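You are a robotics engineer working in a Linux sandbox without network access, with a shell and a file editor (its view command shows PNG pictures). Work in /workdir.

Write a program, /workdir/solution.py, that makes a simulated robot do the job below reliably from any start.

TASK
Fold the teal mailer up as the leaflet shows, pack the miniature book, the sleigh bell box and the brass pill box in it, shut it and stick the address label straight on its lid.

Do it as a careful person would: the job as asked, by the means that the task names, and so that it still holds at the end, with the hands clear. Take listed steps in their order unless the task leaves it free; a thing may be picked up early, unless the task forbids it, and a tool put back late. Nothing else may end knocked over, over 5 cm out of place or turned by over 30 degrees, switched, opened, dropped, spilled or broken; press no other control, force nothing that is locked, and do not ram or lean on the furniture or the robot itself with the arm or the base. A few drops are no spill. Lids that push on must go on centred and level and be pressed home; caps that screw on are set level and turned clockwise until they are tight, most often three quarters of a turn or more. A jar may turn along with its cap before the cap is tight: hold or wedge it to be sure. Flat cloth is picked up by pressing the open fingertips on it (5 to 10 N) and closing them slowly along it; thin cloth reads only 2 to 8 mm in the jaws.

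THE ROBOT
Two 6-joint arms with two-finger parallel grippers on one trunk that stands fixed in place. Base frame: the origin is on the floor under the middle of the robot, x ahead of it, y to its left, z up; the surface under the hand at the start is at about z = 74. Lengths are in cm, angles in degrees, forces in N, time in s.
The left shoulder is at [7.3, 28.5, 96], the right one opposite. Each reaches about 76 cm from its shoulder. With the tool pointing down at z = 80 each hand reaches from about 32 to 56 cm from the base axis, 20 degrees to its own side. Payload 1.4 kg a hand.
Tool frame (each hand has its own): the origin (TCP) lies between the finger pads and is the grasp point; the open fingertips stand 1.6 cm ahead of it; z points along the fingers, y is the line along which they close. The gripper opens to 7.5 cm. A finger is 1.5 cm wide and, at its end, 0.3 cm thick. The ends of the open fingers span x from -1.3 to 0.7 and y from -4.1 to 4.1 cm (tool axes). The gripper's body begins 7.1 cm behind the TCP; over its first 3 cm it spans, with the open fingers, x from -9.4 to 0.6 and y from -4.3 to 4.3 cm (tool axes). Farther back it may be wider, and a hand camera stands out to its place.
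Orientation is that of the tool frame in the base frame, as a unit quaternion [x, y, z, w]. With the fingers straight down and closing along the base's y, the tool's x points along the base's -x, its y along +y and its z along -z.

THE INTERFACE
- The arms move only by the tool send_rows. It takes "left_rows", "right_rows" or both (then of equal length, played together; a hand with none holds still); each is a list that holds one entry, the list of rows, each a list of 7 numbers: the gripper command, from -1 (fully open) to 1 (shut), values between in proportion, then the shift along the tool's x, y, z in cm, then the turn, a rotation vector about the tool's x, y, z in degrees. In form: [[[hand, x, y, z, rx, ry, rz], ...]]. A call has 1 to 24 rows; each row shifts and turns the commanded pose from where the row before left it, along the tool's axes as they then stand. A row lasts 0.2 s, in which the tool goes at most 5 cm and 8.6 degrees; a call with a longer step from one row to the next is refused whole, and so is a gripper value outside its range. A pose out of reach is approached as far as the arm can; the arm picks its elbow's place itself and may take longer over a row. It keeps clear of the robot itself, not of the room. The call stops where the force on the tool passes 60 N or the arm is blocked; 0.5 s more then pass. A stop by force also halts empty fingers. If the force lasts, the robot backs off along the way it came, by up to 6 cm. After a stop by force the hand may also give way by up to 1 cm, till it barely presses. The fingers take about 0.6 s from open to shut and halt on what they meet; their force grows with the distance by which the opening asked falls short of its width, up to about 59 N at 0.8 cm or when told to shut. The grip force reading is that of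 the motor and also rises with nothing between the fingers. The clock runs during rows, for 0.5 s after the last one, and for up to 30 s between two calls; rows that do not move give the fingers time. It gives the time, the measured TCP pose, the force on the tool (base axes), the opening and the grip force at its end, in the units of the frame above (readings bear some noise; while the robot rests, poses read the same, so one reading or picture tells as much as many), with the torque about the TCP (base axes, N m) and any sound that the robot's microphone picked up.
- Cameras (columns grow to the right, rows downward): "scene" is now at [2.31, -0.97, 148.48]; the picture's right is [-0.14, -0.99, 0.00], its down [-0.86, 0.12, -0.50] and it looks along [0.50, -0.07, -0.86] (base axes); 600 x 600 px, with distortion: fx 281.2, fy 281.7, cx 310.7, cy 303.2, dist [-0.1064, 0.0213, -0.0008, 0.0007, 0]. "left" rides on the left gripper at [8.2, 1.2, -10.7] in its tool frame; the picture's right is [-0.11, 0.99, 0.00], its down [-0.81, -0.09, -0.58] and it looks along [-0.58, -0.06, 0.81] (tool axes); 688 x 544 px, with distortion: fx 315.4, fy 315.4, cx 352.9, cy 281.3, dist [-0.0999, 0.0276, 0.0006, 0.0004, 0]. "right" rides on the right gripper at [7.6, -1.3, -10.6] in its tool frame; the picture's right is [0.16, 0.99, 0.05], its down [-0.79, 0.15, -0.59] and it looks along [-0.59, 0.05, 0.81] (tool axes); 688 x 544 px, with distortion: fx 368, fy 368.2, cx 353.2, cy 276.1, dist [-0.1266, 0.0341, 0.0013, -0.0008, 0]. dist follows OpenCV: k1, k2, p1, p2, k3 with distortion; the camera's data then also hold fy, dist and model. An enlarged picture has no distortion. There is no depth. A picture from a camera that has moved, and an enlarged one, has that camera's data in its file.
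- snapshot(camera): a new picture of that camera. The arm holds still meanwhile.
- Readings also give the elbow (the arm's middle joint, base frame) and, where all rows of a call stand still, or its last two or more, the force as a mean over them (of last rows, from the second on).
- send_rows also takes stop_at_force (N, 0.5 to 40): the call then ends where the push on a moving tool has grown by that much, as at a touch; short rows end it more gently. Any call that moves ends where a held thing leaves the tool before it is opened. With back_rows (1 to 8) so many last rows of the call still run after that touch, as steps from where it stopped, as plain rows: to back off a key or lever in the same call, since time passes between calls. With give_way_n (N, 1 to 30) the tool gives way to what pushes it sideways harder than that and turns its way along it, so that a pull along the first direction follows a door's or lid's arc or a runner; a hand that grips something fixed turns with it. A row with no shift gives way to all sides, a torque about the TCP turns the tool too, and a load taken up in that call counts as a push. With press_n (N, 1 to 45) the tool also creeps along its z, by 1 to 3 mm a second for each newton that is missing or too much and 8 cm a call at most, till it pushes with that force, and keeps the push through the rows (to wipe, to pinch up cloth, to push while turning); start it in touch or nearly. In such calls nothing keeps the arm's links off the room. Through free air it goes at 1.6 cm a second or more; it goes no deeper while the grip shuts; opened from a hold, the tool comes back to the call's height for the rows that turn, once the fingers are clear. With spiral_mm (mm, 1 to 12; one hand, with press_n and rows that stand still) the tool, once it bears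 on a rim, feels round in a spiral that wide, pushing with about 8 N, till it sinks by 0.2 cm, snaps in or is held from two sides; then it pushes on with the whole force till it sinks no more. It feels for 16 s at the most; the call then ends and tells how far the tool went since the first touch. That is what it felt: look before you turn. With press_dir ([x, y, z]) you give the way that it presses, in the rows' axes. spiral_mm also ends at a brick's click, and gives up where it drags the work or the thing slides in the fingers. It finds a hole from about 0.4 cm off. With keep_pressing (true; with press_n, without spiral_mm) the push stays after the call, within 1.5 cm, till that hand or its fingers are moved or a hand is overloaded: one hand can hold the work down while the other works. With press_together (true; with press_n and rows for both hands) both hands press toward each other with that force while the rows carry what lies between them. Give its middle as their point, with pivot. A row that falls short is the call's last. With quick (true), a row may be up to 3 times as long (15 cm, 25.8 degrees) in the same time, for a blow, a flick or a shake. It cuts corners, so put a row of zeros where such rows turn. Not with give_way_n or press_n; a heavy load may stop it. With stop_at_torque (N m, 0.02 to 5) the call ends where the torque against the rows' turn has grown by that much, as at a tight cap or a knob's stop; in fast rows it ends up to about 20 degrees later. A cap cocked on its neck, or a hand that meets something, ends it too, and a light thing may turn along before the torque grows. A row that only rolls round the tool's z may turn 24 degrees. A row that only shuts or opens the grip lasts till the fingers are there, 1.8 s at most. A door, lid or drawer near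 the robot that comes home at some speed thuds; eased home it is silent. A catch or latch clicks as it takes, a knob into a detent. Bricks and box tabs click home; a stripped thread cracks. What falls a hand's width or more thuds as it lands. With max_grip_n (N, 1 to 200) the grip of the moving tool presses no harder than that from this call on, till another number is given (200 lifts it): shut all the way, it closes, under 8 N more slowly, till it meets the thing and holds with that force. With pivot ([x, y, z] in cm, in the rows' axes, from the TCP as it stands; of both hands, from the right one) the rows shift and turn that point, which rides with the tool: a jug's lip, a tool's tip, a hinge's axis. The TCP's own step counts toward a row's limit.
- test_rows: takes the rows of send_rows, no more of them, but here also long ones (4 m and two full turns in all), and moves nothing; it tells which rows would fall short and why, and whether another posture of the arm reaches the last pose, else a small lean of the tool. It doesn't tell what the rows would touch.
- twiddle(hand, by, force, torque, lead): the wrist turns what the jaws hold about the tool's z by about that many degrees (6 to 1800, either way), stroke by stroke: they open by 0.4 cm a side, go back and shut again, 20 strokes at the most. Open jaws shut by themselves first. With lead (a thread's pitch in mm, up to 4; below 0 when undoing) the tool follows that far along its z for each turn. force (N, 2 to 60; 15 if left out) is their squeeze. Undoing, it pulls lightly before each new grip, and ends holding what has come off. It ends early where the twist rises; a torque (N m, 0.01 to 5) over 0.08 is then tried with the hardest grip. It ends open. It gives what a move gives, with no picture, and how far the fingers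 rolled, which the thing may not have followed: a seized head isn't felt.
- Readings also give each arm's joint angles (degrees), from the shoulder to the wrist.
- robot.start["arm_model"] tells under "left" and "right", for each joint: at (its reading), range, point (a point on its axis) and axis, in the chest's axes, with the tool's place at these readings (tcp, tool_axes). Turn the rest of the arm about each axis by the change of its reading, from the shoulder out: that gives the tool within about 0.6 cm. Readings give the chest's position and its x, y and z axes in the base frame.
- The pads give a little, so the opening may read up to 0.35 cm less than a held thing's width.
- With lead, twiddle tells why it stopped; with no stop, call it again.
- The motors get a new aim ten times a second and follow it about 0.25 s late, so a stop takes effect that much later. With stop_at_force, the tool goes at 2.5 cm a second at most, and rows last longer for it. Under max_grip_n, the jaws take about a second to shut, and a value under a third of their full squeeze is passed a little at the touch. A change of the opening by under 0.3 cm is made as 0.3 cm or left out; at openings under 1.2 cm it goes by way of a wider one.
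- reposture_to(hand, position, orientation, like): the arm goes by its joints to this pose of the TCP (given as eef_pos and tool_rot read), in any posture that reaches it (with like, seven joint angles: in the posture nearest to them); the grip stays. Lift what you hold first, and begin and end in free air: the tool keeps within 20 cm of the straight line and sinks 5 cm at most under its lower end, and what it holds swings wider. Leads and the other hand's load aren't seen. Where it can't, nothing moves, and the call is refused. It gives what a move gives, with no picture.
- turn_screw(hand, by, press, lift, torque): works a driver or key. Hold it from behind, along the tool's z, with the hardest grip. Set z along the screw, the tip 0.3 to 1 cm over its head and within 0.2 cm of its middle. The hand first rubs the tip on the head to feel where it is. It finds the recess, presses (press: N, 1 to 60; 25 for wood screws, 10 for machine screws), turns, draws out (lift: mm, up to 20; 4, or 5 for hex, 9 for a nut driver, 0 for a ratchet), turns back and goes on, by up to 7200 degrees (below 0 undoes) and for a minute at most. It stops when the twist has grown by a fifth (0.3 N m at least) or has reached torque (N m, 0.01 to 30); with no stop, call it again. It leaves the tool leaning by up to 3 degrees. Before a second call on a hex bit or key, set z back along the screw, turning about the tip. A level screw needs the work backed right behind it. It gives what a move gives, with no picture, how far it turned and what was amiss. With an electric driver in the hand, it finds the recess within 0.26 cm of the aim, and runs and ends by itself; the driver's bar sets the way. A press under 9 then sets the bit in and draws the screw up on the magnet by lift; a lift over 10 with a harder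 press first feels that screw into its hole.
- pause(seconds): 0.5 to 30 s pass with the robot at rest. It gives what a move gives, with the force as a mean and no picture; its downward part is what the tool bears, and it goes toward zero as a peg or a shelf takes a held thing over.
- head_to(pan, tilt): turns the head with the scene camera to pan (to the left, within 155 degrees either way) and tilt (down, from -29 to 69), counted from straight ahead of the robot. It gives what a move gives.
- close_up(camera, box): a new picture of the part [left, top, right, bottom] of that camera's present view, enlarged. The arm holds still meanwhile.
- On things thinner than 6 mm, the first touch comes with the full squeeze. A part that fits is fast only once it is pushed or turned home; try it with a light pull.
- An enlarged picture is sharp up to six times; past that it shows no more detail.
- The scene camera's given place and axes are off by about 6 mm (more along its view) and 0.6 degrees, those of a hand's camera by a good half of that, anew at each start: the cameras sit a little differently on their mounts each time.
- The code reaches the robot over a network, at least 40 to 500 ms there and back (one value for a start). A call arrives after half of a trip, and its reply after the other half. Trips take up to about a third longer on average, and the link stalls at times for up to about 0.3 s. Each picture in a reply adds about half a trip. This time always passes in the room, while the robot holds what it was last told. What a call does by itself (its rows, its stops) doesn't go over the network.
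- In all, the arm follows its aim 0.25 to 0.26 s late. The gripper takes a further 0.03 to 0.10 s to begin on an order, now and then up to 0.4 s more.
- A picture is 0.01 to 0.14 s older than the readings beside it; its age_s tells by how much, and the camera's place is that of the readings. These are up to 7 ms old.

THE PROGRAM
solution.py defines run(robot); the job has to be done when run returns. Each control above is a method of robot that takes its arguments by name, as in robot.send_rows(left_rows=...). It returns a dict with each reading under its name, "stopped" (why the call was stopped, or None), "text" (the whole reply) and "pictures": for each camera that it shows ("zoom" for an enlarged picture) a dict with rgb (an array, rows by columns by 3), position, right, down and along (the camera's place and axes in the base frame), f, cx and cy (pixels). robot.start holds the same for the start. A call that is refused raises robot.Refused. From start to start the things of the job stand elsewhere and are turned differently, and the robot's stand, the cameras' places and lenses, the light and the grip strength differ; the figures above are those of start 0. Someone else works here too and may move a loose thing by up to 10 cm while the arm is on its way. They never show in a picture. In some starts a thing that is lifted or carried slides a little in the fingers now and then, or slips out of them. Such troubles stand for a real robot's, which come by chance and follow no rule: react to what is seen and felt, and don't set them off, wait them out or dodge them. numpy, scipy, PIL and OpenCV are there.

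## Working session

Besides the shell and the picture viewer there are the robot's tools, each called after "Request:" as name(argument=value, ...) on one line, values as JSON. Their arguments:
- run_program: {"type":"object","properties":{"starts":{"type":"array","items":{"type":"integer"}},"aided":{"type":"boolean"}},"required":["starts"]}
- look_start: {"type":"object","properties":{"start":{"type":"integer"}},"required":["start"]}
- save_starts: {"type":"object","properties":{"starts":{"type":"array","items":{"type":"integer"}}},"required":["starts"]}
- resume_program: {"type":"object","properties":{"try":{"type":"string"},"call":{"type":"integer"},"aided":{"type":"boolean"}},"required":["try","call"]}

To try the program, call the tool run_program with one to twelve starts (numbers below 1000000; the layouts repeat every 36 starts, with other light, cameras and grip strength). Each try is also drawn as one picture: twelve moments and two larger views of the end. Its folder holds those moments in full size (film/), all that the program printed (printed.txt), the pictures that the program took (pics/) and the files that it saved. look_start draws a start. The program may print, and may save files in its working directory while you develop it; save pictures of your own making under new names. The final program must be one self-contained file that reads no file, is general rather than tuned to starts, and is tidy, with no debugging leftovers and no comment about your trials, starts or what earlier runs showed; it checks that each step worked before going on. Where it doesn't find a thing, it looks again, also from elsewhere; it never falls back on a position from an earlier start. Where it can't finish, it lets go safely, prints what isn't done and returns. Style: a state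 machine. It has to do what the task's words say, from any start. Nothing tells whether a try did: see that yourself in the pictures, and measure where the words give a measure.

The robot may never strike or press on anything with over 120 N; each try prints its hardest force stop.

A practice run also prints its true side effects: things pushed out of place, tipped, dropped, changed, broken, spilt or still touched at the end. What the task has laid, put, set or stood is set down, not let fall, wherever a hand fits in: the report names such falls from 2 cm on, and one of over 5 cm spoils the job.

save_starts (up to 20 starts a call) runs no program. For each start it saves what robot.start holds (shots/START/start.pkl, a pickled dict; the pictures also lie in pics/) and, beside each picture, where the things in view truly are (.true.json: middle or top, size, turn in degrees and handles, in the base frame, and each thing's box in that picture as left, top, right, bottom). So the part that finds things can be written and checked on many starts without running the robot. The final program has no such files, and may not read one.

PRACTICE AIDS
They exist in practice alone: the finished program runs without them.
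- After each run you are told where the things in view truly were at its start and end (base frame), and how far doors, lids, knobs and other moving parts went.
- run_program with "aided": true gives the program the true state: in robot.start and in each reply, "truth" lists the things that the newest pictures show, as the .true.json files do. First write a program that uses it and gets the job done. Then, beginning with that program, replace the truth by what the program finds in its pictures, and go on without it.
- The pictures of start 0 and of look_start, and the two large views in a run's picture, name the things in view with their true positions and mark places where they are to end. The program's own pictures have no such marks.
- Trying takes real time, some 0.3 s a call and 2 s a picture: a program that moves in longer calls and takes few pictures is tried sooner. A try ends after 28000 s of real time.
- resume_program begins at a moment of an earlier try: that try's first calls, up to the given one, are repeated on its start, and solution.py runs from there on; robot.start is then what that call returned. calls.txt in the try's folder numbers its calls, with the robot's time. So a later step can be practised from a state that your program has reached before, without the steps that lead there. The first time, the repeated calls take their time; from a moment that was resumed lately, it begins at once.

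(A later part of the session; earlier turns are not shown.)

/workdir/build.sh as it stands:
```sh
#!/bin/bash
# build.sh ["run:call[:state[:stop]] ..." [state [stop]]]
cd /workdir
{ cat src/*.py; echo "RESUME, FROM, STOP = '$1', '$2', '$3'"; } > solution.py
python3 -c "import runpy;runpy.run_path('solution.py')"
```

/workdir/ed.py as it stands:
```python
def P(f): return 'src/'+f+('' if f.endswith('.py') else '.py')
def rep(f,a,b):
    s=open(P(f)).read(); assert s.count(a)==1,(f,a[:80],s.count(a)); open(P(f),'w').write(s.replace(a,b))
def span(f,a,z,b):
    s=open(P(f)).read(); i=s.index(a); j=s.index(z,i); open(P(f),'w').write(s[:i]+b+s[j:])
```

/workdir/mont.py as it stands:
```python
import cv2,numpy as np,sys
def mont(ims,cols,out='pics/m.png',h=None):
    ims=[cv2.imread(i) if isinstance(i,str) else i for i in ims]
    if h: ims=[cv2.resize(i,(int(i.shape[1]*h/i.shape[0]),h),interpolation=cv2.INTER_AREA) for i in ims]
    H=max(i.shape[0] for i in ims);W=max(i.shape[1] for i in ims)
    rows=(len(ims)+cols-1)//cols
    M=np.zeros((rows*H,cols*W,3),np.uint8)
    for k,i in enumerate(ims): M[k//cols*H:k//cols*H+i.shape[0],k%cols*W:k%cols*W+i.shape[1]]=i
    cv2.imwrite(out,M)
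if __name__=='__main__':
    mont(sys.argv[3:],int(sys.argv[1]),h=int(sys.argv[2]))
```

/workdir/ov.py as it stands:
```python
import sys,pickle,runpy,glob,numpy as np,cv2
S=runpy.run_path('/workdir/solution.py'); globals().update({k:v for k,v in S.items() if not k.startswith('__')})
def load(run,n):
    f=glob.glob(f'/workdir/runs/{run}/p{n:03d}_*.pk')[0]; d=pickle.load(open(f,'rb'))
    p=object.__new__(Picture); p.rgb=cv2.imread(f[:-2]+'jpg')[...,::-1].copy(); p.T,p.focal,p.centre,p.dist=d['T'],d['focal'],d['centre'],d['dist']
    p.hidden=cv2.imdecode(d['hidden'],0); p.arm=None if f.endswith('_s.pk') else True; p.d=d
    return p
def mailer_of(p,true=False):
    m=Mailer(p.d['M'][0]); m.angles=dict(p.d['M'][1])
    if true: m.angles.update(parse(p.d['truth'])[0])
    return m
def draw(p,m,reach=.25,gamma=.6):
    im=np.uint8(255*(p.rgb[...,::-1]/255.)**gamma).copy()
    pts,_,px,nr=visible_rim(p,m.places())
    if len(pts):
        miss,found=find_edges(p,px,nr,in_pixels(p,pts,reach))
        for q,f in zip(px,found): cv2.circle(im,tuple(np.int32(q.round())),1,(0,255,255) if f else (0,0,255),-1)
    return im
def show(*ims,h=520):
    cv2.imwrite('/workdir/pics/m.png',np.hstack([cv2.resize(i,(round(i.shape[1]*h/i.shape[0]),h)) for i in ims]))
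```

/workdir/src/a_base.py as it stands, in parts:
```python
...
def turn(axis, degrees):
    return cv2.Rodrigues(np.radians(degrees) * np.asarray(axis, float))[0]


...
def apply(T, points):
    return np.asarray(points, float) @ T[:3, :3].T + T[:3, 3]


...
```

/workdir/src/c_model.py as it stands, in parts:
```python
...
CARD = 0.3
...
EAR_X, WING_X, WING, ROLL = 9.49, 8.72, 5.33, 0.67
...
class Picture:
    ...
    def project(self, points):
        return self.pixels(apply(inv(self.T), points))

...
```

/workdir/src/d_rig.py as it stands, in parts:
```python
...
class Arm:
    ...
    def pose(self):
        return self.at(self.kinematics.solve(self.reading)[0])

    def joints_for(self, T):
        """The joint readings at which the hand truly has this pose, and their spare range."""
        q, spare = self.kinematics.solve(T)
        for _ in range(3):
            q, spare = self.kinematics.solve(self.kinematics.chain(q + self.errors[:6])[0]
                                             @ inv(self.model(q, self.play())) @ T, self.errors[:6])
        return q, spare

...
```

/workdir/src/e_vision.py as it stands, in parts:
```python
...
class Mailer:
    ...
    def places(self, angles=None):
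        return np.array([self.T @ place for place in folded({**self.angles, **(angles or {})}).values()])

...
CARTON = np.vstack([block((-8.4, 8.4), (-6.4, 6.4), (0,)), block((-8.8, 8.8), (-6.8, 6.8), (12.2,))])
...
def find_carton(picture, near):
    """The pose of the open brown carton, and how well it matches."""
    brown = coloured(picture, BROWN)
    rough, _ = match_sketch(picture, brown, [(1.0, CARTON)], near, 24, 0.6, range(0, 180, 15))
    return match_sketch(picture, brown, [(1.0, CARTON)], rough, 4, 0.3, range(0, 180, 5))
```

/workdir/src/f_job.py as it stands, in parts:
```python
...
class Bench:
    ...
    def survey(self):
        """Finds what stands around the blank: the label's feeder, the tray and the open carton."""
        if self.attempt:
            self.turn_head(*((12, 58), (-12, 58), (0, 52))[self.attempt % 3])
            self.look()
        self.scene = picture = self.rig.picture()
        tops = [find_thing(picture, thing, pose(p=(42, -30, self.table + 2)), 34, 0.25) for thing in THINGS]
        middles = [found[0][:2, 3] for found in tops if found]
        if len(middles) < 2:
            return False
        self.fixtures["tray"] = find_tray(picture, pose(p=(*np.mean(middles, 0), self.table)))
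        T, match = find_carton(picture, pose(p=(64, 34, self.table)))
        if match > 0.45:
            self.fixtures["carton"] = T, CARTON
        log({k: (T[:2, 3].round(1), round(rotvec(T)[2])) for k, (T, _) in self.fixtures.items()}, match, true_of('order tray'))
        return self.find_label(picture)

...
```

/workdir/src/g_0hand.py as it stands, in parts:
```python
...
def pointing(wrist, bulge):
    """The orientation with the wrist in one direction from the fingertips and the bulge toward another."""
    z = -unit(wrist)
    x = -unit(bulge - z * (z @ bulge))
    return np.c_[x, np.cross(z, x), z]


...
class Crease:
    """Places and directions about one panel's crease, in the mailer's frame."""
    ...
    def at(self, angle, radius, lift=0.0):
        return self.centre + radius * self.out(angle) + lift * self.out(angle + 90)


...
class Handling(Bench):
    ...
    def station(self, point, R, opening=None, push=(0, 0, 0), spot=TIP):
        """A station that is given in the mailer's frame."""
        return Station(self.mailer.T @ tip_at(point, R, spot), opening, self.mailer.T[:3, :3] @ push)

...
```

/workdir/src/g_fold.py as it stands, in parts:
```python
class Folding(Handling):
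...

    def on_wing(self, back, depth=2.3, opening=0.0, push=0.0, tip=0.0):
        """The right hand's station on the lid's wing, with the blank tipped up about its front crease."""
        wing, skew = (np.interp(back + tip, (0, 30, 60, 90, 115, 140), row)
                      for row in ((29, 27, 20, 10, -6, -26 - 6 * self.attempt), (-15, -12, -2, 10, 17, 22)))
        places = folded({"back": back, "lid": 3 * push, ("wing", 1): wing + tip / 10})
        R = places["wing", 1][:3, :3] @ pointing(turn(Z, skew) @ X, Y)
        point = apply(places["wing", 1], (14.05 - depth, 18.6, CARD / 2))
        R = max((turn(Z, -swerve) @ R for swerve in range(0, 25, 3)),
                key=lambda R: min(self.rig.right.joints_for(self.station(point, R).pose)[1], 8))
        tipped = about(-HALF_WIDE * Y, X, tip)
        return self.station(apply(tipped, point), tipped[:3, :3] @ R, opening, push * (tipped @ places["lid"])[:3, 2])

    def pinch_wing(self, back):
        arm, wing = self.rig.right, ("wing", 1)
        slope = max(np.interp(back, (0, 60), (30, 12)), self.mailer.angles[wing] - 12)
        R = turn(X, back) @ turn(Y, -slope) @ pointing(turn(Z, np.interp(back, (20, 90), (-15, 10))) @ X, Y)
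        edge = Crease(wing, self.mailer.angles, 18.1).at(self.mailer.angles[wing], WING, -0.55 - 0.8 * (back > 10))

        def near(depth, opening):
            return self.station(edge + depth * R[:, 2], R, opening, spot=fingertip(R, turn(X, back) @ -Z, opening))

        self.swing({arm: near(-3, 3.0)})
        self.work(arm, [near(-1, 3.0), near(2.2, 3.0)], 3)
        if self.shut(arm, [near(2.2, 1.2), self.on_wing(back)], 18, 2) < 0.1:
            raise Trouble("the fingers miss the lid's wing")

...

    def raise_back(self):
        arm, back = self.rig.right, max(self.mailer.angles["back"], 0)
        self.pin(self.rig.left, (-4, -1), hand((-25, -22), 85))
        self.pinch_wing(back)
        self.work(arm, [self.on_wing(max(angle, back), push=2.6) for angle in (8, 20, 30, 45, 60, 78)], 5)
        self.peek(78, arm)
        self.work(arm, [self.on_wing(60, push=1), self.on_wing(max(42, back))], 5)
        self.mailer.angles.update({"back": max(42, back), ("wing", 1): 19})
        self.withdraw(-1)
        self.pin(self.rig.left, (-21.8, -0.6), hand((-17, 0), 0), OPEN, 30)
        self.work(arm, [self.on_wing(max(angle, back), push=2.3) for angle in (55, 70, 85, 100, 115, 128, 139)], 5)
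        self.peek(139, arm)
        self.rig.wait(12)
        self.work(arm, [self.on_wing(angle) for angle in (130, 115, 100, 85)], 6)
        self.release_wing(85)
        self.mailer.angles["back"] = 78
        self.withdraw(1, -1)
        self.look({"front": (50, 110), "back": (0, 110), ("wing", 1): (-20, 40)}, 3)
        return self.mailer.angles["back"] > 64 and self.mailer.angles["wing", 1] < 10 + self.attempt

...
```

```bash
cd /workdir && cat > e.py <<'E'
from ed import *
rep('g_fold','''    def on_wing(self, back,''','''    def swerved(self, point, R):
        """An orientation of the right hand at a point, turned clockwise as far as its joints need."""
        return max((turn(Z, -swerve) @ R for swerve in range(0, 25, 3)),
                   key=lambda R: min(self.rig.right.joints_for(self.station(point, R).pose)[1], 8))

    def on_wing(self, back,''')
rep('g_fold','''        R = places["wing", 1][:3, :3] @ pointing(turn(Z, skew) @ X, Y)
        point = apply(places["wing", 1], (14.05 - depth, 18.6, CARD / 2))
        R = max((turn(Z, -swerve) @ R for swerve in range(0, 25, 3)),
                key=lambda R: min(self.rig.right.joints_for(self.station(point, R).pose)[1], 8))
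''','''        point = apply(places["wing", 1], (14.05 - depth, 18.6, CARD / 2))
        R = self.swerved(point, places["wing", 1][:3, :3] @ pointing(turn(Z, skew) @ X, Y))
''')
rep('g_fold','''        R = turn(X, back) @ turn(Y, -slope) @ pointing(turn(Z, np.interp(back, (20, 90), (-15, 10))) @ X, Y)
        edge = Crease(wing, self.mailer.angles, 18.1).at(self.mailer.angles[wing], WING, -0.55 - 0.8 * (back > 10))
''','''        edge = Crease(wing, self.mailer.angles, 18.1).at(self.mailer.angles[wing], WING, -0.55 - 0.8 * (back > 10))
        wrist = turn(Z, np.interp(back, (20, 90), (-15, 10))) @ X
        R = self.swerved(edge, turn(X, back) @ turn(Y, -slope) @ pointing(wrist, Y))
''')
rep('g_fold','''    def raise_back(self):
        arm, back = self.rig.right, max(self.mailer.angles["back"], 0)
''','''    def back_stands(self):
        """Whether the back wall is up, and the lid's wing flat enough to let the side flap by."""
        return self.mailer.angles["back"] > 64 and self.mailer.angles["wing", 1] < 13 + 2 * self.attempt

    def raise_back(self):
        arm, back = self.rig.right, max(self.mailer.angles["back"], 0)
        if self.back_stands():
            return True
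''')
rep('g_fold','''        return self.mailer.angles["back"] > 64 and self.mailer.angles["wing", 1] < 10 + self.attempt''','''        return self.back_stands()''')
E
python3 e.py && ./build.sh && python3 dry.py "raise_back" 39.4 -8.1 -90 "front=80,back=79,Wr=14" | cut -c1-160; python3 mont.py 1 500 runs/116_start24/p008_s.jpg
```

```text
-- raise_back
raise_back:1440>pinch_wing:1383 joint=6.1(cmd r[-18  33 114  23 -82 -69])
raise_back:1440>pinch_wing:1384>work:1174 joint=6.8(r[-17  31 118  11 -81 -59])
raise_back:1441>work:1174 joint=6.7(cmd r[-11  30 131 -33 -81 -32])
raise_back:1443>work:1174 joint=7.3(cmd r[-10  33 127 -31 -81 -28])
raise_back:1447>work:1174 joint=6.9(cmd r[-11  29 131 -25 -81 -40])
time 79
```

View /workdir/pics/m.png

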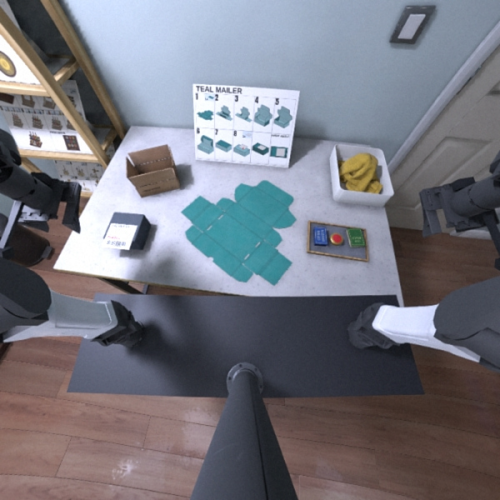

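```bash
cd /workdir && grep -n "def find_carton" -A10 src/e_vision.py; cat > t.py <<'E'
from ov import *
ims=[]
for f in sorted(glob.glob('runs/11[2-6]_start*/p008_s.pk')):
    run=f.split('/')[1]; p=load(run,8); T,m=find_carton(p,pose(p=(64,34,p.d['M'][0][2,3])))
    print(run[4:].replace('start',''),round(m,2),end='; ')
    if m<.56:
        im=p.rgb[...,::-1].copy(); cv2.polylines(im,[cv2.convexHull(np.int32(p.project(apply(T,CARTON))))],True,(0,0,255)); ims.append(im[100:330,60:330])
show(*ims,h=300)
E
python3 t.py
```

```text
378:def find_carton(picture, near):
379-    """The pose of the open brown carton, and how well it matches."""
380-    brown = coloured(picture, BROWN)
381-    rough, _ = match_sketch(picture, brown, [(1.0, CARTON)], near, 24, 0.6, range(0, 180, 15))
382-    return match_sketch(picture, brown, [(1.0, CARTON)], rough, 4, 0.3, range(0, 180, 5))
0 0.56; 1 0.6; 10 0.65; 11 0.69; 13 0.66; 16 0.55; 19 0.62; 21 0.6; 25 0.67; 27 0.64; 31 0.71; 5 0.47; 12 0.63; 14 0.71; 17 0.63; 18 0.66; 22 0.49; 23 0.6; 24 0.4; 26 0.7; 4 0.62; 46 0.58; 61 0.73; 8 0.57; 
```

View /workdir/pics/m.png

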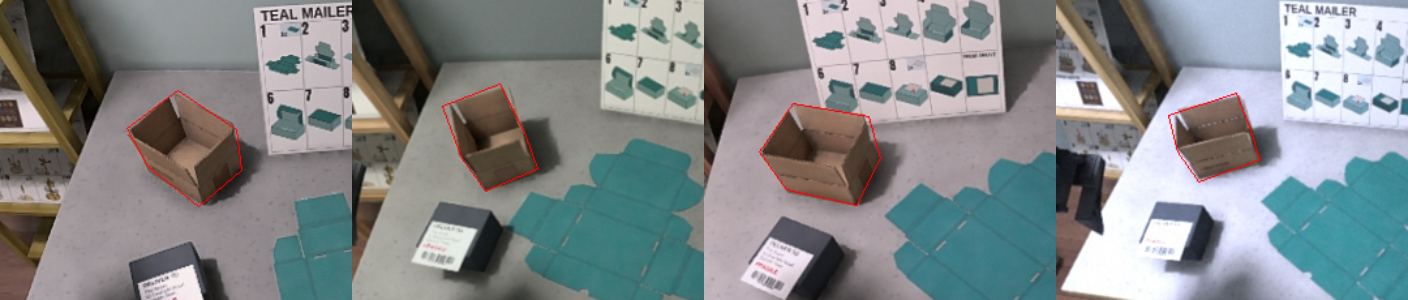

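```bash
cd /workdir && sed -i 's/        if match > 0.45:/        if match > 0.25:/' src/f_job.py && ./build.sh && grep -n "match > 0.25" solution.py
```

```text
1035:        if match > 0.25:
```

Request:
run_program(starts=[8,12,14,26,46,28,32,33,27,20,34,1], aided=true)

```text
start 8: the program ran to its end; ended at 1304 s after 656 calls; force stops 0; side effects: none; picture: runs/117_start8/film.png
truly, at the start (base frame, cm): teal mailer middle [38.1, 2.9, 73.9], turned -105.0 degrees; miniature book middle [42.4, -31.2, 75.2], turned 52.0 degrees; teal mailer inside top [38.5, 2.8, 74.1], turned -105.0 degrees; sleigh bell box middle [53.0, -40.3, 75.3], turned -175.0 degrees; brass pill box middle [48.3, -34.9, 75.2], turned -178.0 degrees; address label middle [34.5, 36.9, 81.3], turned -72.0 degrees; teal mailer front wall middle [29.4, 5.2, 73.9], turned to 0.0 degrees (shut 90.0, open 0.0); teal mailer right front ear middle [26.3, -6.5, 73.9], turned to -0.0 degrees (shut 90.0, open 0.0); teal mailer left front ear middle [32.7, 16.9, 73.9], turned to -0.0 degrees (shut 90.0, open 0.0); teal mailer right outer wall middle [34.7, -9.7, 73.9], turned to -0.0 degrees (shut 90.0, open 0.0); teal mailer left outer wall middle [41.5, 15.4, 73.9], turned to -0.0 degrees (shut 90.0, open 0.0); teal mailer right wall top middle [33.8, -13.0, 73.9], turned to 0.0 degrees (shut 90.0, open 0.0); teal mailer back wall middle [46.9, 0.5, 73.9], turned to -0.0 degrees (shut 90.0, open 0.0); teal mailer left wall top middle [42.5, 18.8, 73.9], turned to 0.0 degrees (shut 90.0, open 0.0); teal mailer right inner wall middle [32.9, -16.3, 73.9], turned to 0.0 degrees (shut 90.0, open 0.0); teal mailer left inner wall middle [43.3, 22.1, 73.9], turned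 to 0.0 degrees (shut 90.0, open 0.0)
truly, at the end (base frame, cm): teal mailer middle [42.0, 6.2, 73.9], turned -88.0 degrees; address label middle [41.8, 6.5, 80.1], turned -88.0 degrees; label feeder middle [38.0, 38.0, 77.5], turned -72.0 degrees; order tray middle [47.9, -35.5, 74.4], turned -132.0 degrees; teal mailer left wall top middle [41.7, 15.7, 80.2], turned to 89.5 degrees (shut 90.0, open 0.0); mailing carton left flap middle [57.4, 27.1, 83.1], turned to -0.2 degrees (shut -90.0, open 60.0); teal mailer left front ear middle [38.4, 15.6, 77.0], turned to 89.8 degrees (shut 90.0, open 0.0); teal mailer left outer wall middle [41.7, 16.1, 77.1], turned to 89.6 degrees (shut 90.0, open 0.0); teal mailer left inner wall middle [41.7, 15.4, 77.1], turned to 89.8 degrees (shut 90.0, open 0.0); teal mailer left lid wing middle [41.8, 14.7, 77.7], turned to 95.1 degrees (shut 90.0, open 0.0)
truly, parts that move: teal mailer front wall turns from 90 (shut) to 0 (open) degrees: 0 at the start, 0 to 135.4 on the way, 89.4 at the end; teal mailer right front ear turns from 90 (shut) to 0 (open) degrees: -0 at the start, -2.1 to 168.2 on the way, 89.8 at the end; teal mailer left front ear turns from 90 (shut) to 0 (open) degrees: -0 at the start, -2.1 to 162.6 on the way, 89.8 at the end; teal mailer right outer wall turns from 90 (shut) to 0 (open) degrees: -0 at the start, -0.6 to 90.7 on the way, 89.6 at the end; teal mailer left outer wall turns from 90 (shut) to 0 (open) degrees: -0 at the start, -3 to 90.4 on the way, 89.6 at the end; teal mailer right wall top turns from 90 (shut) to 0 (open) degrees: 0 at the start, 0 to 91.7 on the way, 91.3 at the end; teal mailer back wall turns from 90 (shut) to 0 (open) degrees: -0 at the start, -0 to 91.2 on the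 way, 90.8 at the end; teal mailer left wall top turns from 90 (shut) to 0 (open) degrees: 0 at the start, -0.1 to 89.6 on the way, 89.5 at the end

start 12: the program ran to its end; ended at 959 s after 451 calls; force stops 0; side effects: none; picture: runs/117_start12/film.png
truly, at the start (base frame, cm): teal mailer middle [45.2, -8.8, 73.9], turned -98.0 degrees; miniature book middle [43.6, -44.8, 75.2], turned 108.0 degrees; teal mailer inside top [45.6, -8.9, 74.1], turned -98.0 degrees; sleigh bell box middle [57.1, -44.1, 75.3], turned -65.0 degrees; brass pill box middle [50.8, -44.3, 75.2], turned 73.0 degrees; address label middle [53.9, 27.0, 81.3], turned -119.0 degrees; teal mailer left front ear middle [38.2, 4.5, 73.9], turned to -0.0 degrees (shut 90.0, open 0.0); teal mailer front wall middle [36.3, -7.5, 73.9], turned to 0.0 degrees (shut 90.0, open 0.0); teal mailer left outer wall middle [47.1, 4.0, 73.9], turned to -0.0 degrees (shut 90.0, open 0.0); teal mailer left wall top middle [47.7, 7.5, 73.9], turned to 0.0 degrees (shut 90.0, open 0.0); teal mailer right front ear middle [34.6, -19.5, 73.9], turned to -0.0 degrees (shut 90.0, open 0.0); teal mailer left inner wall middle [48.2, 10.9, 73.9], turned to 0.0 degrees (shut 90.0, open 0.0); teal mailer right outer wall middle [43.3, -21.7, 73.9], turned to -0.0 degrees (shut 90.0, open 0.0); teal mailer left back ear middle [55.8, 1.9, 73.9], turned to 0.0 degrees (shut 90.0, open 0.0); teal mailer back wall middle [54.2, -10.1, 73.9], turned to -0.0 degrees (shut 90.0, open 0.0); order tray middle [50.8, -45.1, 74.3], turned -87.0 degrees
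truly, at the end (base frame, cm): teal mailer middle [39.0, -14.4, 73.9], turned -91.0 degrees; miniature book middle [43.6, -44.8, 75.2], turned 108.0 degrees; teal mailer inside top [39.4, -14.4, 74.1], turned -91.0 degrees; sleigh bell box middle [57.1, -44.1, 75.3], turned -65.0 degrees; brass pill box middle [50.8, -44.3, 75.2], turned 73.0 degrees; address label middle [53.9, 27.0, 81.3], turned -119.0 degrees; teal mailer right lid wing middle [44.8, -25.5, 86.0], turned to -0.5 degrees (shut 90.0, open 0.0); teal mailer right wall top middle [38.9, -23.9, 80.2], turned to 90.8 degrees (shut 90.0, open 0.0); teal mailer right front ear middle [35.6, -23.9, 76.9], turned to 89.5 degrees (shut 90.0, open 0.0); teal mailer right outer wall middle [38.9, -24.3, 77.1], turned to 89.6 degrees (shut 90.0, open 0.0); teal mailer right inner wall middle [38.9, -23.5, 77.1], turned to 88.5 degrees (shut 90.0, open 0.0); order tray middle [50.8, -45.1, 74.3], turned -87.0 degrees; teal mailer right back ear middle [42.1, -23.9, 76.9], turned to 89.5 degrees (shut 90.0, open 0.0); teal mailer tuck flap middle [45.0, -14.5, 94.5], turned to 0.0 degrees (shut 90.0, open 0.0); teal mailer lid middle [44.9, -14.5, 86.0], turned to -0.2 degrees (shut 90.0, open 0.0); label feeder middle [57.2, 25.2, 77.5], turned -119.0 degrees
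truly, parts that move: teal mailer left front ear turns from 90 (shut) to 0 (open) degrees: -0 at the start, -2.2 to 164 on the way, 96.4 at the end; teal mailer front wall turns from 90 (shut) to 0 (open) degrees: 0 at the start, 0 to 135.5 on the way, 91.2 at the end; teal mailer left outer wall turns from 90 (shut) to 0 (open) degrees: -0 at the start, -1.2 to 4.4 on the way, 0.5 at the end; teal mailer left wall top turns from 90 (shut) to 0 (open) degrees: 0 at the start, 0 to 1.1 on the way, 0.5 at the end; teal mailer right front ear turns from 90 (shut) to 0 (open) degrees: -0 at the start, -2.2 to 163.2 on the way, 89.5 at the end; teal mailer left inner wall turns from 90 (shut) to 0 (open) degrees: 0 at the start, 0 to 0.4 on the way, 0.4 at the end; teal mailer right outer wall turns from 90 (shut) to 0 (open) degrees: -0 at the start, -0 to 90.6 on the way, 89.6 at the end; teal mailer left back ear turns from 90 (shut) to 0 (open) degrees: 0 at the start, -0.8 to 160.6 on the way, 93.1 at the end
Not done: bend the left side up

start 14: the program ran to its end; ended at 970 s after 492 calls; force stops 0; side effects: none; picture: runs/117_start14/film.png
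truly, at the start (base frame, cm): teal mailer middle [34.9, 10.5, 75.0], turned -55.0 degrees; miniature book middle [58.0, -19.3, 76.3], turned 13.0 degrees; teal mailer inside top [35.2, 10.7, 75.1], turned -55.0 degrees; sleigh bell box middle [45.9, -25.0, 76.4], turned -29.0 degrees; brass pill box middle [52.5, -21.9, 76.3], turned -21.0 degrees; address label middle [34.0, 52.7, 82.3], turned -112.0 degrees; teal mailer left outer wall middle [27.4, 21.1, 75.0], turned to -0.0 degrees (shut 90.0, open 0.0); teal mailer left front ear middle [20.6, 15.3, 75.0], turned to -0.0 degrees (shut 90.0, open 0.0); teal mailer front wall middle [27.4, 5.3, 75.0], turned to 0.0 degrees (shut 90.0, open 0.0); teal mailer left wall top middle [25.5, 24.0, 75.0], turned to 0.0 degrees (shut 90.0, open 0.0); teal mailer left back ear middle [35.3, 25.5, 75.0], turned to 0.0 degrees (shut 90.0, open 0.0); teal mailer back wall middle [42.3, 15.6, 75.0], turned to -0.0 degrees (shut 90.0, open 0.0); teal mailer left inner wall middle [23.5, 26.8, 75.0], turned to 0.0 degrees (shut 90.0, open 0.0); teal mailer right outer wall middle [42.3, -0.2, 75.0], turned to -0.0 degrees (shut 90.0, open 0.0); teal mailer right front ear middle [34.4, -4.6, 75.0], turned to -0.0 degrees (shut 90.0, open 0.0); teal mailer left lid wing middle [43.4, 29.8, 75.0], turned to 0.0 degrees (shut 90.0, open 0.0)
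truly, at the end (base frame, cm): teal mailer middle [38.9, -0.7, 75.0], turned -91.0 degrees; miniature book middle [58.0, -19.3, 76.3], turned 13.0 degrees; teal mailer inside top [39.3, -0.7, 75.1], turned -91.0 degrees; sleigh bell box middle [45.9, -25.0, 76.4], turned -29.0 degrees; brass pill box middle [52.5, -21.9, 76.3], turned -21.0 degrees; address label middle [34.0, 52.7, 82.3], turned -112.0 degrees; label feeder middle [37.5, 51.3, 78.6], turned -112.0 degrees; mailing carton back flap middle [55.0, 48.8, 84.6], turned to 4.0 degrees (shut -90.0, open 60.0); mailing carton left flap middle [59.7, 39.3, 84.2], turned to 7.0 degrees (shut -90.0, open 60.0); mailing carton right flap middle [62.8, 56.0, 84.2], turned to 5.0 degrees (shut -90.0, open 60.0); mailing carton middle [61.3, 47.7, 77.9], turned 80.0 degrees; teal mailer left inner wall middle [39.2, 19.2, 75.1], turned to 0.3 degrees (shut 90.0, open 0.0); mailing carton front flap middle [67.7, 46.5, 84.6], turned to 6.0 degrees (shut -90.0, open 60.0); teal mailer right lid wing middle [44.8, -11.8, 87.1], turned to 3.9 degrees (shut 90.0, open 0.0); teal mailer left wall top middle [39.2, 15.8, 75.0], turned to 0.4 degrees (shut 90.0, open 0.0)
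truly, parts that move: teal mailer left outer wall turns from 90 (shut) to 0 (open) degrees: -0 at the start, -3.3 to 3.9 on the way, 0.3 at the end; teal mailer left front ear turns from 90 (shut) to 0 (open) degrees: -0 at the start, -1.2 to 170.4 on the way, 92.8 at the end; teal mailer front wall turns from 90 (shut) to 0 (open) degrees: 0 at the start, 0 to 134.8 on the way, 90 at the end; teal mailer left wall top turns from 90 (shut) to 0 (open) degrees: 0 at the start, 0 to 0.9 on the way, 0.4 at the end; teal mailer left back ear turns from 90 (shut) to 0 (open) degrees: 0 at the start, -4 to 157.7 on the way, 91.2 at the end; teal mailer back wall turns from 90 (shut) to 0 (open) degrees: -0 at the start, -0 to 88.4 on the way, 88.4 at the end; teal mailer left inner wall turns from 90 (shut) to 0 (open) degrees: 0 at the start, 0 to 1.6 on the way, 0.3 at the end; teal mailer right outer wall turns from 90 (shut) to 0 (open) degrees: -0 at the start, -0.3 to 90.5 on the way, 89.6 at the end
Not done: bend the left side up

start 26: the program ran to its end; ended at 886 s after 428 calls; force stops 0; side effects: mailer left was changed; picture: runs/117_start26/film.png
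truly, at the start (base frame, cm): teal mailer middle [35.4, -6.1, 75.0], turned -82.0 degrees; miniature book middle [40.5, -35.1, 76.2], turned -83.0 degrees; teal mailer inside top [35.8, -6.0, 75.2], turned -82.0 degrees; sleigh bell box middle [39.8, -51.0, 76.5], turned 13.0 degrees; brass pill box middle [40.9, -43.8, 76.3], turned -91.0 degrees; address label middle [31.7, 37.3, 82.4], turned -88.0 degrees; teal mailer left front ear middle [24.8, 4.6, 75.0], turned to -0.0 degrees (shut 90.0, open 0.0); teal mailer left outer wall middle [33.5, 6.8, 75.0], turned to -0.0 degrees (shut 90.0, open 0.0); teal mailer front wall middle [26.5, -7.4, 75.0], turned to 0.0 degrees (shut 90.0, open 0.0); teal mailer left wall top middle [33.0, 10.2, 75.0], turned to 0.0 degrees (shut 90.0, open 0.0); teal mailer left inner wall middle [32.5, 13.6, 75.0], turned to 0.0 degrees (shut 90.0, open 0.0); teal mailer left back ear middle [42.4, 7.2, 75.0], turned to 0.0 degrees (shut 90.0, open 0.0); teal mailer back wall middle [44.4, -4.8, 75.0], turned to -0.0 degrees (shut 90.0, open 0.0); teal mailer right front ear middle [28.3, -19.4, 75.0], turned to -0.0 degrees (shut 90.0, open 0.0); teal mailer right inner wall middle [38.3, -25.8, 75.0], turned to 0.0 degrees (shut 90.0, open 0.0); teal mailer right wall top middle [37.8, -22.4, 75.0], turned to 0.0 degrees (shut 90.0, open 0.0)
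truly, at the end (base frame, cm): teal mailer middle [41.8, -1.5, 75.0], turned -87.0 degrees; miniature book middle [40.5, -35.1, 76.2], turned -83.0 degrees; teal mailer inside top [42.2, -1.5, 75.2], turned -87.0 degrees; sleigh bell box middle [39.8, -51.0, 76.5], turned 13.0 degrees; brass pill box middle [40.9, -43.8, 76.3], turned -91.0 degrees; address label middle [31.7, 37.3, 82.4], turned -88.0 degrees; label feeder middle [35.4, 37.4, 78.6], turned -88.0 degrees; order tray middle [40.1, -42.6, 75.5], turned -171.0 degrees; mailing carton back flap middle [56.5, 30.7, 84.7], turned to 4.0 degrees (shut -90.0, open 60.0); mailing carton left flap middle [51.9, 21.4, 84.2], turned to -1.8 degrees (shut -90.0, open 60.0); teal mailer right inner wall middle [42.6, -16.5, 80.9], turned to 33.7 degrees (shut 90.0, open 0.0); teal mailer left inner wall middle [40.9, 18.4, 75.2], turned to 0.4 degrees (shut 90.0, open 0.0); teal mailer right wall top middle [42.6, -17.3, 77.6], turned to 52.8 degrees (shut 90.0, open 0.0); teal mailer left wall top middle [41.1, 15.0, 75.1], turned to 0.5 degrees (shut 90.0, open 0.0)
truly, parts that move: teal mailer left front ear turns from 90 (shut) to 0 (open) degrees: -0 at the start, -2.4 to 168.1 on the way, 98.7 at the end; teal mailer left outer wall turns from 90 (shut) to 0 (open) degrees: -0 at the start, -9.3 to 3.6 on the way, 0.6 at the end; teal mailer front wall turns from 90 (shut) to 0 (open) degrees: 0 at the start, 0 to 135.6 on the way, 79.6 at the end; teal mailer left wall top turns from 90 (shut) to 0 (open) degrees: 0 at the start, 0 to 2.7 on the way, 0.5 at the end; teal mailer left inner wall turns from 90 (shut) to 0 (open) degrees: 0 at the start, 0 to 4.3 on the way, 0.4 at the end; teal mailer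 left back ear turns from 90 (shut) to 0 (open) degrees: 0 at the start, -3.5 to 155.5 on the way, 91.3 at the end; teal mailer back wall turns from 90 (shut) to 0 (open) degrees: -0 at the start, -0 to 92.3 on the way, 74.1 at the end; teal mailer right front ear turns from 90 (shut) to 0 (open) degrees: -0 at the start, -2.4 to 168.7 on the way, 96.8 at the end
Trouble trying to roll the right side over: a side wall does not roll over
Not done: bend the right side up

start 46: the program ran to its end; ended at 1182 s after 484 calls; force stops 0; side effects: none; picture: runs/117_start46/film.png
truly, at the start (base frame, cm): teal mailer middle [26.7, -8.4, 74.1], turned -93.0 degrees; miniature book middle [34.3, -52.1, 75.4], turned 7.0 degrees; teal mailer inside top [27.1, -8.4, 74.2], turned -93.0 degrees; sleigh bell box middle [34.1, -38.9, 75.5], turned 162.0 degrees; brass pill box middle [32.6, -45.0, 75.4], turned 26.0 degrees; address label middle [36.2, 25.1, 81.4], turned -76.0 degrees; label feeder middle [39.8, 26.0, 77.7], turned -76.0 degrees; mailing carton right flap middle [52.8, 33.6, 83.2], turned to 5.0 degrees (shut -90.0, open 60.0); teal mailer right inner wall middle [25.5, -28.3, 74.1], turned to 0.0 degrees (shut 90.0, open 0.0); teal mailer right wall top middle [25.7, -24.9, 74.1], turned to 0.0 degrees (shut 90.0, open 0.0); order tray middle [34.8, -45.5, 74.5], turned -8.0 degrees; mailing carton back flap middle [56.9, 23.8, 83.7], turned to 4.0 degrees (shut -90.0, open 60.0); teal mailer right outer wall middle [25.9, -21.4, 74.1], turned to -0.0 degrees (shut 90.0, open 0.0); teal mailer right back ear middle [34.9, -21.0, 74.1], turned to 0.0 degrees (shut 90.0, open 0.0); teal mailer left inner wall middle [27.9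, 11.5, 74.1], turned to 0.0 degrees (shut 90.0, open 0.0); teal mailer right front ear middle [17.1, -20.0, 74.1], turned to -0.0 degrees (shut 90.0, open 0.0)
truly, at the end (base frame, cm): teal mailer middle [40.0, -18.5, 74.1], turned -85.0 degrees; miniature book middle [34.3, -52.1, 75.4], turned 7.0 degrees; teal mailer inside top [40.4, -18.5, 74.2], turned -85.0 degrees; sleigh bell box middle [34.1, -38.9, 75.5], turned 162.0 degrees; brass pill box middle [32.6, -45.0, 75.4], turned 26.0 degrees; address label middle [36.2, 25.1, 81.4], turned -76.0 degrees; order tray middle [34.8, -45.5, 74.5], turned -8.0 degrees; teal mailer right lid wing middle [47.1, -29.0, 86.2], turned to 2.6 degrees (shut 90.0, open 0.0); teal mailer right wall top middle [40.8, -28.0, 80.4], turned to 90.4 degrees (shut 90.0, open 0.0); teal mailer right front ear middle [37.6, -28.3, 77.0], turned to 89.5 degrees (shut 90.0, open 0.0); mailing carton right flap middle [52.8, 33.6, 83.2], turned to 5.0 degrees (shut -90.0, open 60.0); label feeder middle [39.8, 26.0, 77.7], turned -76.0 degrees; teal mailer right outer wall middle [40.9, -28.4, 77.2], turned to 89.6 degrees (shut 90.0, open 0.0); teal mailer right inner wall middle [40.8, -27.6, 77.3], turned to 88.9 degrees (shut 90.0, open 0.0); teal mailer right back ear middle [44.1, -27.7, 77.1], turned to 89.5 degrees (shut 90.0, open 0.0); teal mailer tuck flap middle [46.6, -17.9, 94.6], turned to -0.2 degrees (shut 90.0, open 0.0)
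truly, parts that move: mailing carton right flap turns from -90 (shut) to 60 (open) degrees: 5 at the start, 5 to 5 on the way, 5 at the end; teal mailer right inner wall turns from 90 (shut) to 0 (open) degrees: 0 at the start, 0 to 121.3 on the way, 88.9 at the end; teal mailer right wall top turns from 90 (shut) to 0 (open) degrees: 0 at the start, 0 to 90.7 on the way, 90.4 at the end; mailing carton back flap turns from -90 (shut) to 60 (open) degrees: 4 at the start, 4 to 4 on the way, 4 at the end; teal mailer right outer wall turns from 90 (shut) to 0 (open) degrees: -0 at the start, -0.2 to 90.5 on the way, 89.6 at the end; teal mailer right back ear turns from 90 (shut) to 0 (open) degrees: 0 at the start, -4.5 to 158.1 on the way, 89.5 at the end; teal mailer left inner wall turns from 90 (shut) to 0 (open) degrees: 0 at the start, 0 to 121.1 on the way, 96.2 at the end; teal mailer right front ear turns from 90 (shut) to 0 (open) degrees: -0 at the start, -2.1 to 170.6 on the way, 89.5 at the end
Trouble trying to make room for packing: the fingers miss the front wall
Trouble trying to make room for packing: the fingers miss the front wall
Trouble trying to make room for packing: the fingers miss the front wall
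Trouble trying to make room for packing: the fingers miss the front wall
Not done: make room for packing

start 28: the program ran to its end; ended at 1119 s after 623 calls; force stops 0; side effects: order box left roll is still touched; picture: runs/117_start28/film.png
truly, at the start (base frame, cm): teal mailer middle [47.7, -5.0, 74.1], turned -110.0 degrees; miniature book middle [48.5, -34.4, 75.3], turned -36.0 degrees; teal mailer inside top [48.1, -5.1, 74.2], turned -110.0 degrees; sleigh bell box middle [61.9, -41.0, 75.5], turned 47.0 degrees; brass pill box middle [56.9, -37.4, 75.3], turned -31.0 degrees; address label middle [51.1, 36.4, 81.4], turned -71.0 degrees; teal mailer left front ear middle [43.6, 9.5, 74.1], turned to -0.0 degrees (shut 90.0, open 0.0); teal mailer front wall middle [39.3, -1.8, 74.1], turned to 0.0 degrees (shut 90.0, open 0.0); teal mailer left outer wall middle [52.3, 7.2, 74.1], turned to -0.0 degrees (shut 90.0, open 0.0); teal mailer right front ear middle [35.1, -13.2, 74.1], turned to -0.0 degrees (shut 90.0, open 0.0); teal mailer left wall top middle [53.5, 10.5, 74.1], turned to 0.0 degrees (shut 90.0, open 0.0); teal mailer left inner wall middle [54.7, 13.7, 74.1], turned to 0.0 degrees (shut 90.0, open 0.0); teal mailer right outer wall middle [43.2, -17.2, 74.1], turned to -0.0 degrees (shut 90.0, open 0.0); teal mailer left back ear middle [60.3, 3.2, 74.1], turned to 0.0 degrees (shut 90.0, open 0.0); teal mailer back wall middle [56.2, -8.2, 74.1], turned to -0.0 degrees (shut 90.0, open 0.0); teal mailer right wall top middle [42.0, -20.4, 74.1], turned to 0.0 degrees (shut 90.0, open 0.0)
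truly, at the end (base frame, cm): teal mailer middle [30.9, 48.4, 89.7], turned -135.0 degrees; miniature book middle [29.5, 45.4, 84.1], turned -135.0 degrees; sleigh bell box middle [31.2, 47.2, 90.6], turned -71.0 degrees; brass pill box middle [27.2, 49.1, 88.4], turned -32.0 degrees; address label middle [51.1, 36.4, 81.4], turned -71.0 degrees; teal mailer left wall top middle [30.1, 46.2, 100.8], turned to 94.6 degrees (shut 90.0, open 0.0); teal mailer left lid wing middle [30.6, 47.4, 99.3], turned to 93.4 degrees (shut 90.0, open 0.0); teal mailer left front ear middle [29.1, 50.6, 99.8], turned to 89.5 degrees (shut 90.0, open 0.0); teal mailer left outer wall middle [31.8, 48.6, 100.0], turned to 89.6 degrees (shut 90.0, open 0.0); teal mailer left inner wall middle [31.6, 48.5, 99.3], turned to 84.8 degrees (shut 90.0, open 0.0); teal mailer lid middle [27.3, 43.2, 92.2], turned to 84.5 degrees (shut 90.0, open 0.0); teal mailer tuck flap middle [24.0, 48.4, 91.7], turned to 94.5 degrees (shut 90.0, open 0.0); teal mailer front wall middle [24.4, 49.6, 91.2], turned to 89.2 degrees (shut 90.0, open 0.0); teal mailer back wall middle [33.9, 42.6, 90.5], turned to 90.7 degrees (shut 90.0, open 0.0); teal mailer right lid wing middle [26.0, 42.8, 83.2], turned to 88.8 degrees (shut 90.0, open 0.0); teal mailer right wall top middle [25.0, 41.1, 83.2], turned to 93.9 degrees (shut 90.0, open 0.0)
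truly, parts that move: teal mailer left front ear turns from 90 (shut) to 0 (open) degrees: -0 at the start, -1.8 to 162.9 on the way, 89.5 at the end; teal mailer front wall turns from 90 (shut) to 0 (open) degrees: 0 at the start, 0 to 135.2 on the way, 89.2 at the end; teal mailer left outer wall turns from 90 (shut) to 0 (open) degrees: -0 at the start, -0.7 to 90.5 on the way, 89.6 at the end; teal mailer right front ear turns from 90 (shut) to 0 (open) degrees: -0 at the start, -1.8 to 163.7 on the way, 89.5 at the end; teal mailer left wall top turns from 90 (shut) to 0 (open) degrees: 0 at the start, 0 to 98.9 on the way, 94.6 at the end; teal mailer left inner wall turns from 90 (shut) to 0 (open) degrees: 0 at the start, 0 to 100.7 on the way, 84.8 at the end; teal mailer right outer wall turns from 90 (shut) to 0 (open) degrees: -0 at the start, -0.4 to 90.7 on the way, 89.6 at the end; teal mailer left back ear turns from 90 (shut) to 0 (open) degrees: 0 at the start, -1.4 to 158.4 on the way, 89.5 at the end
Trouble trying to turn the box to the label: the mailer is lost from sight
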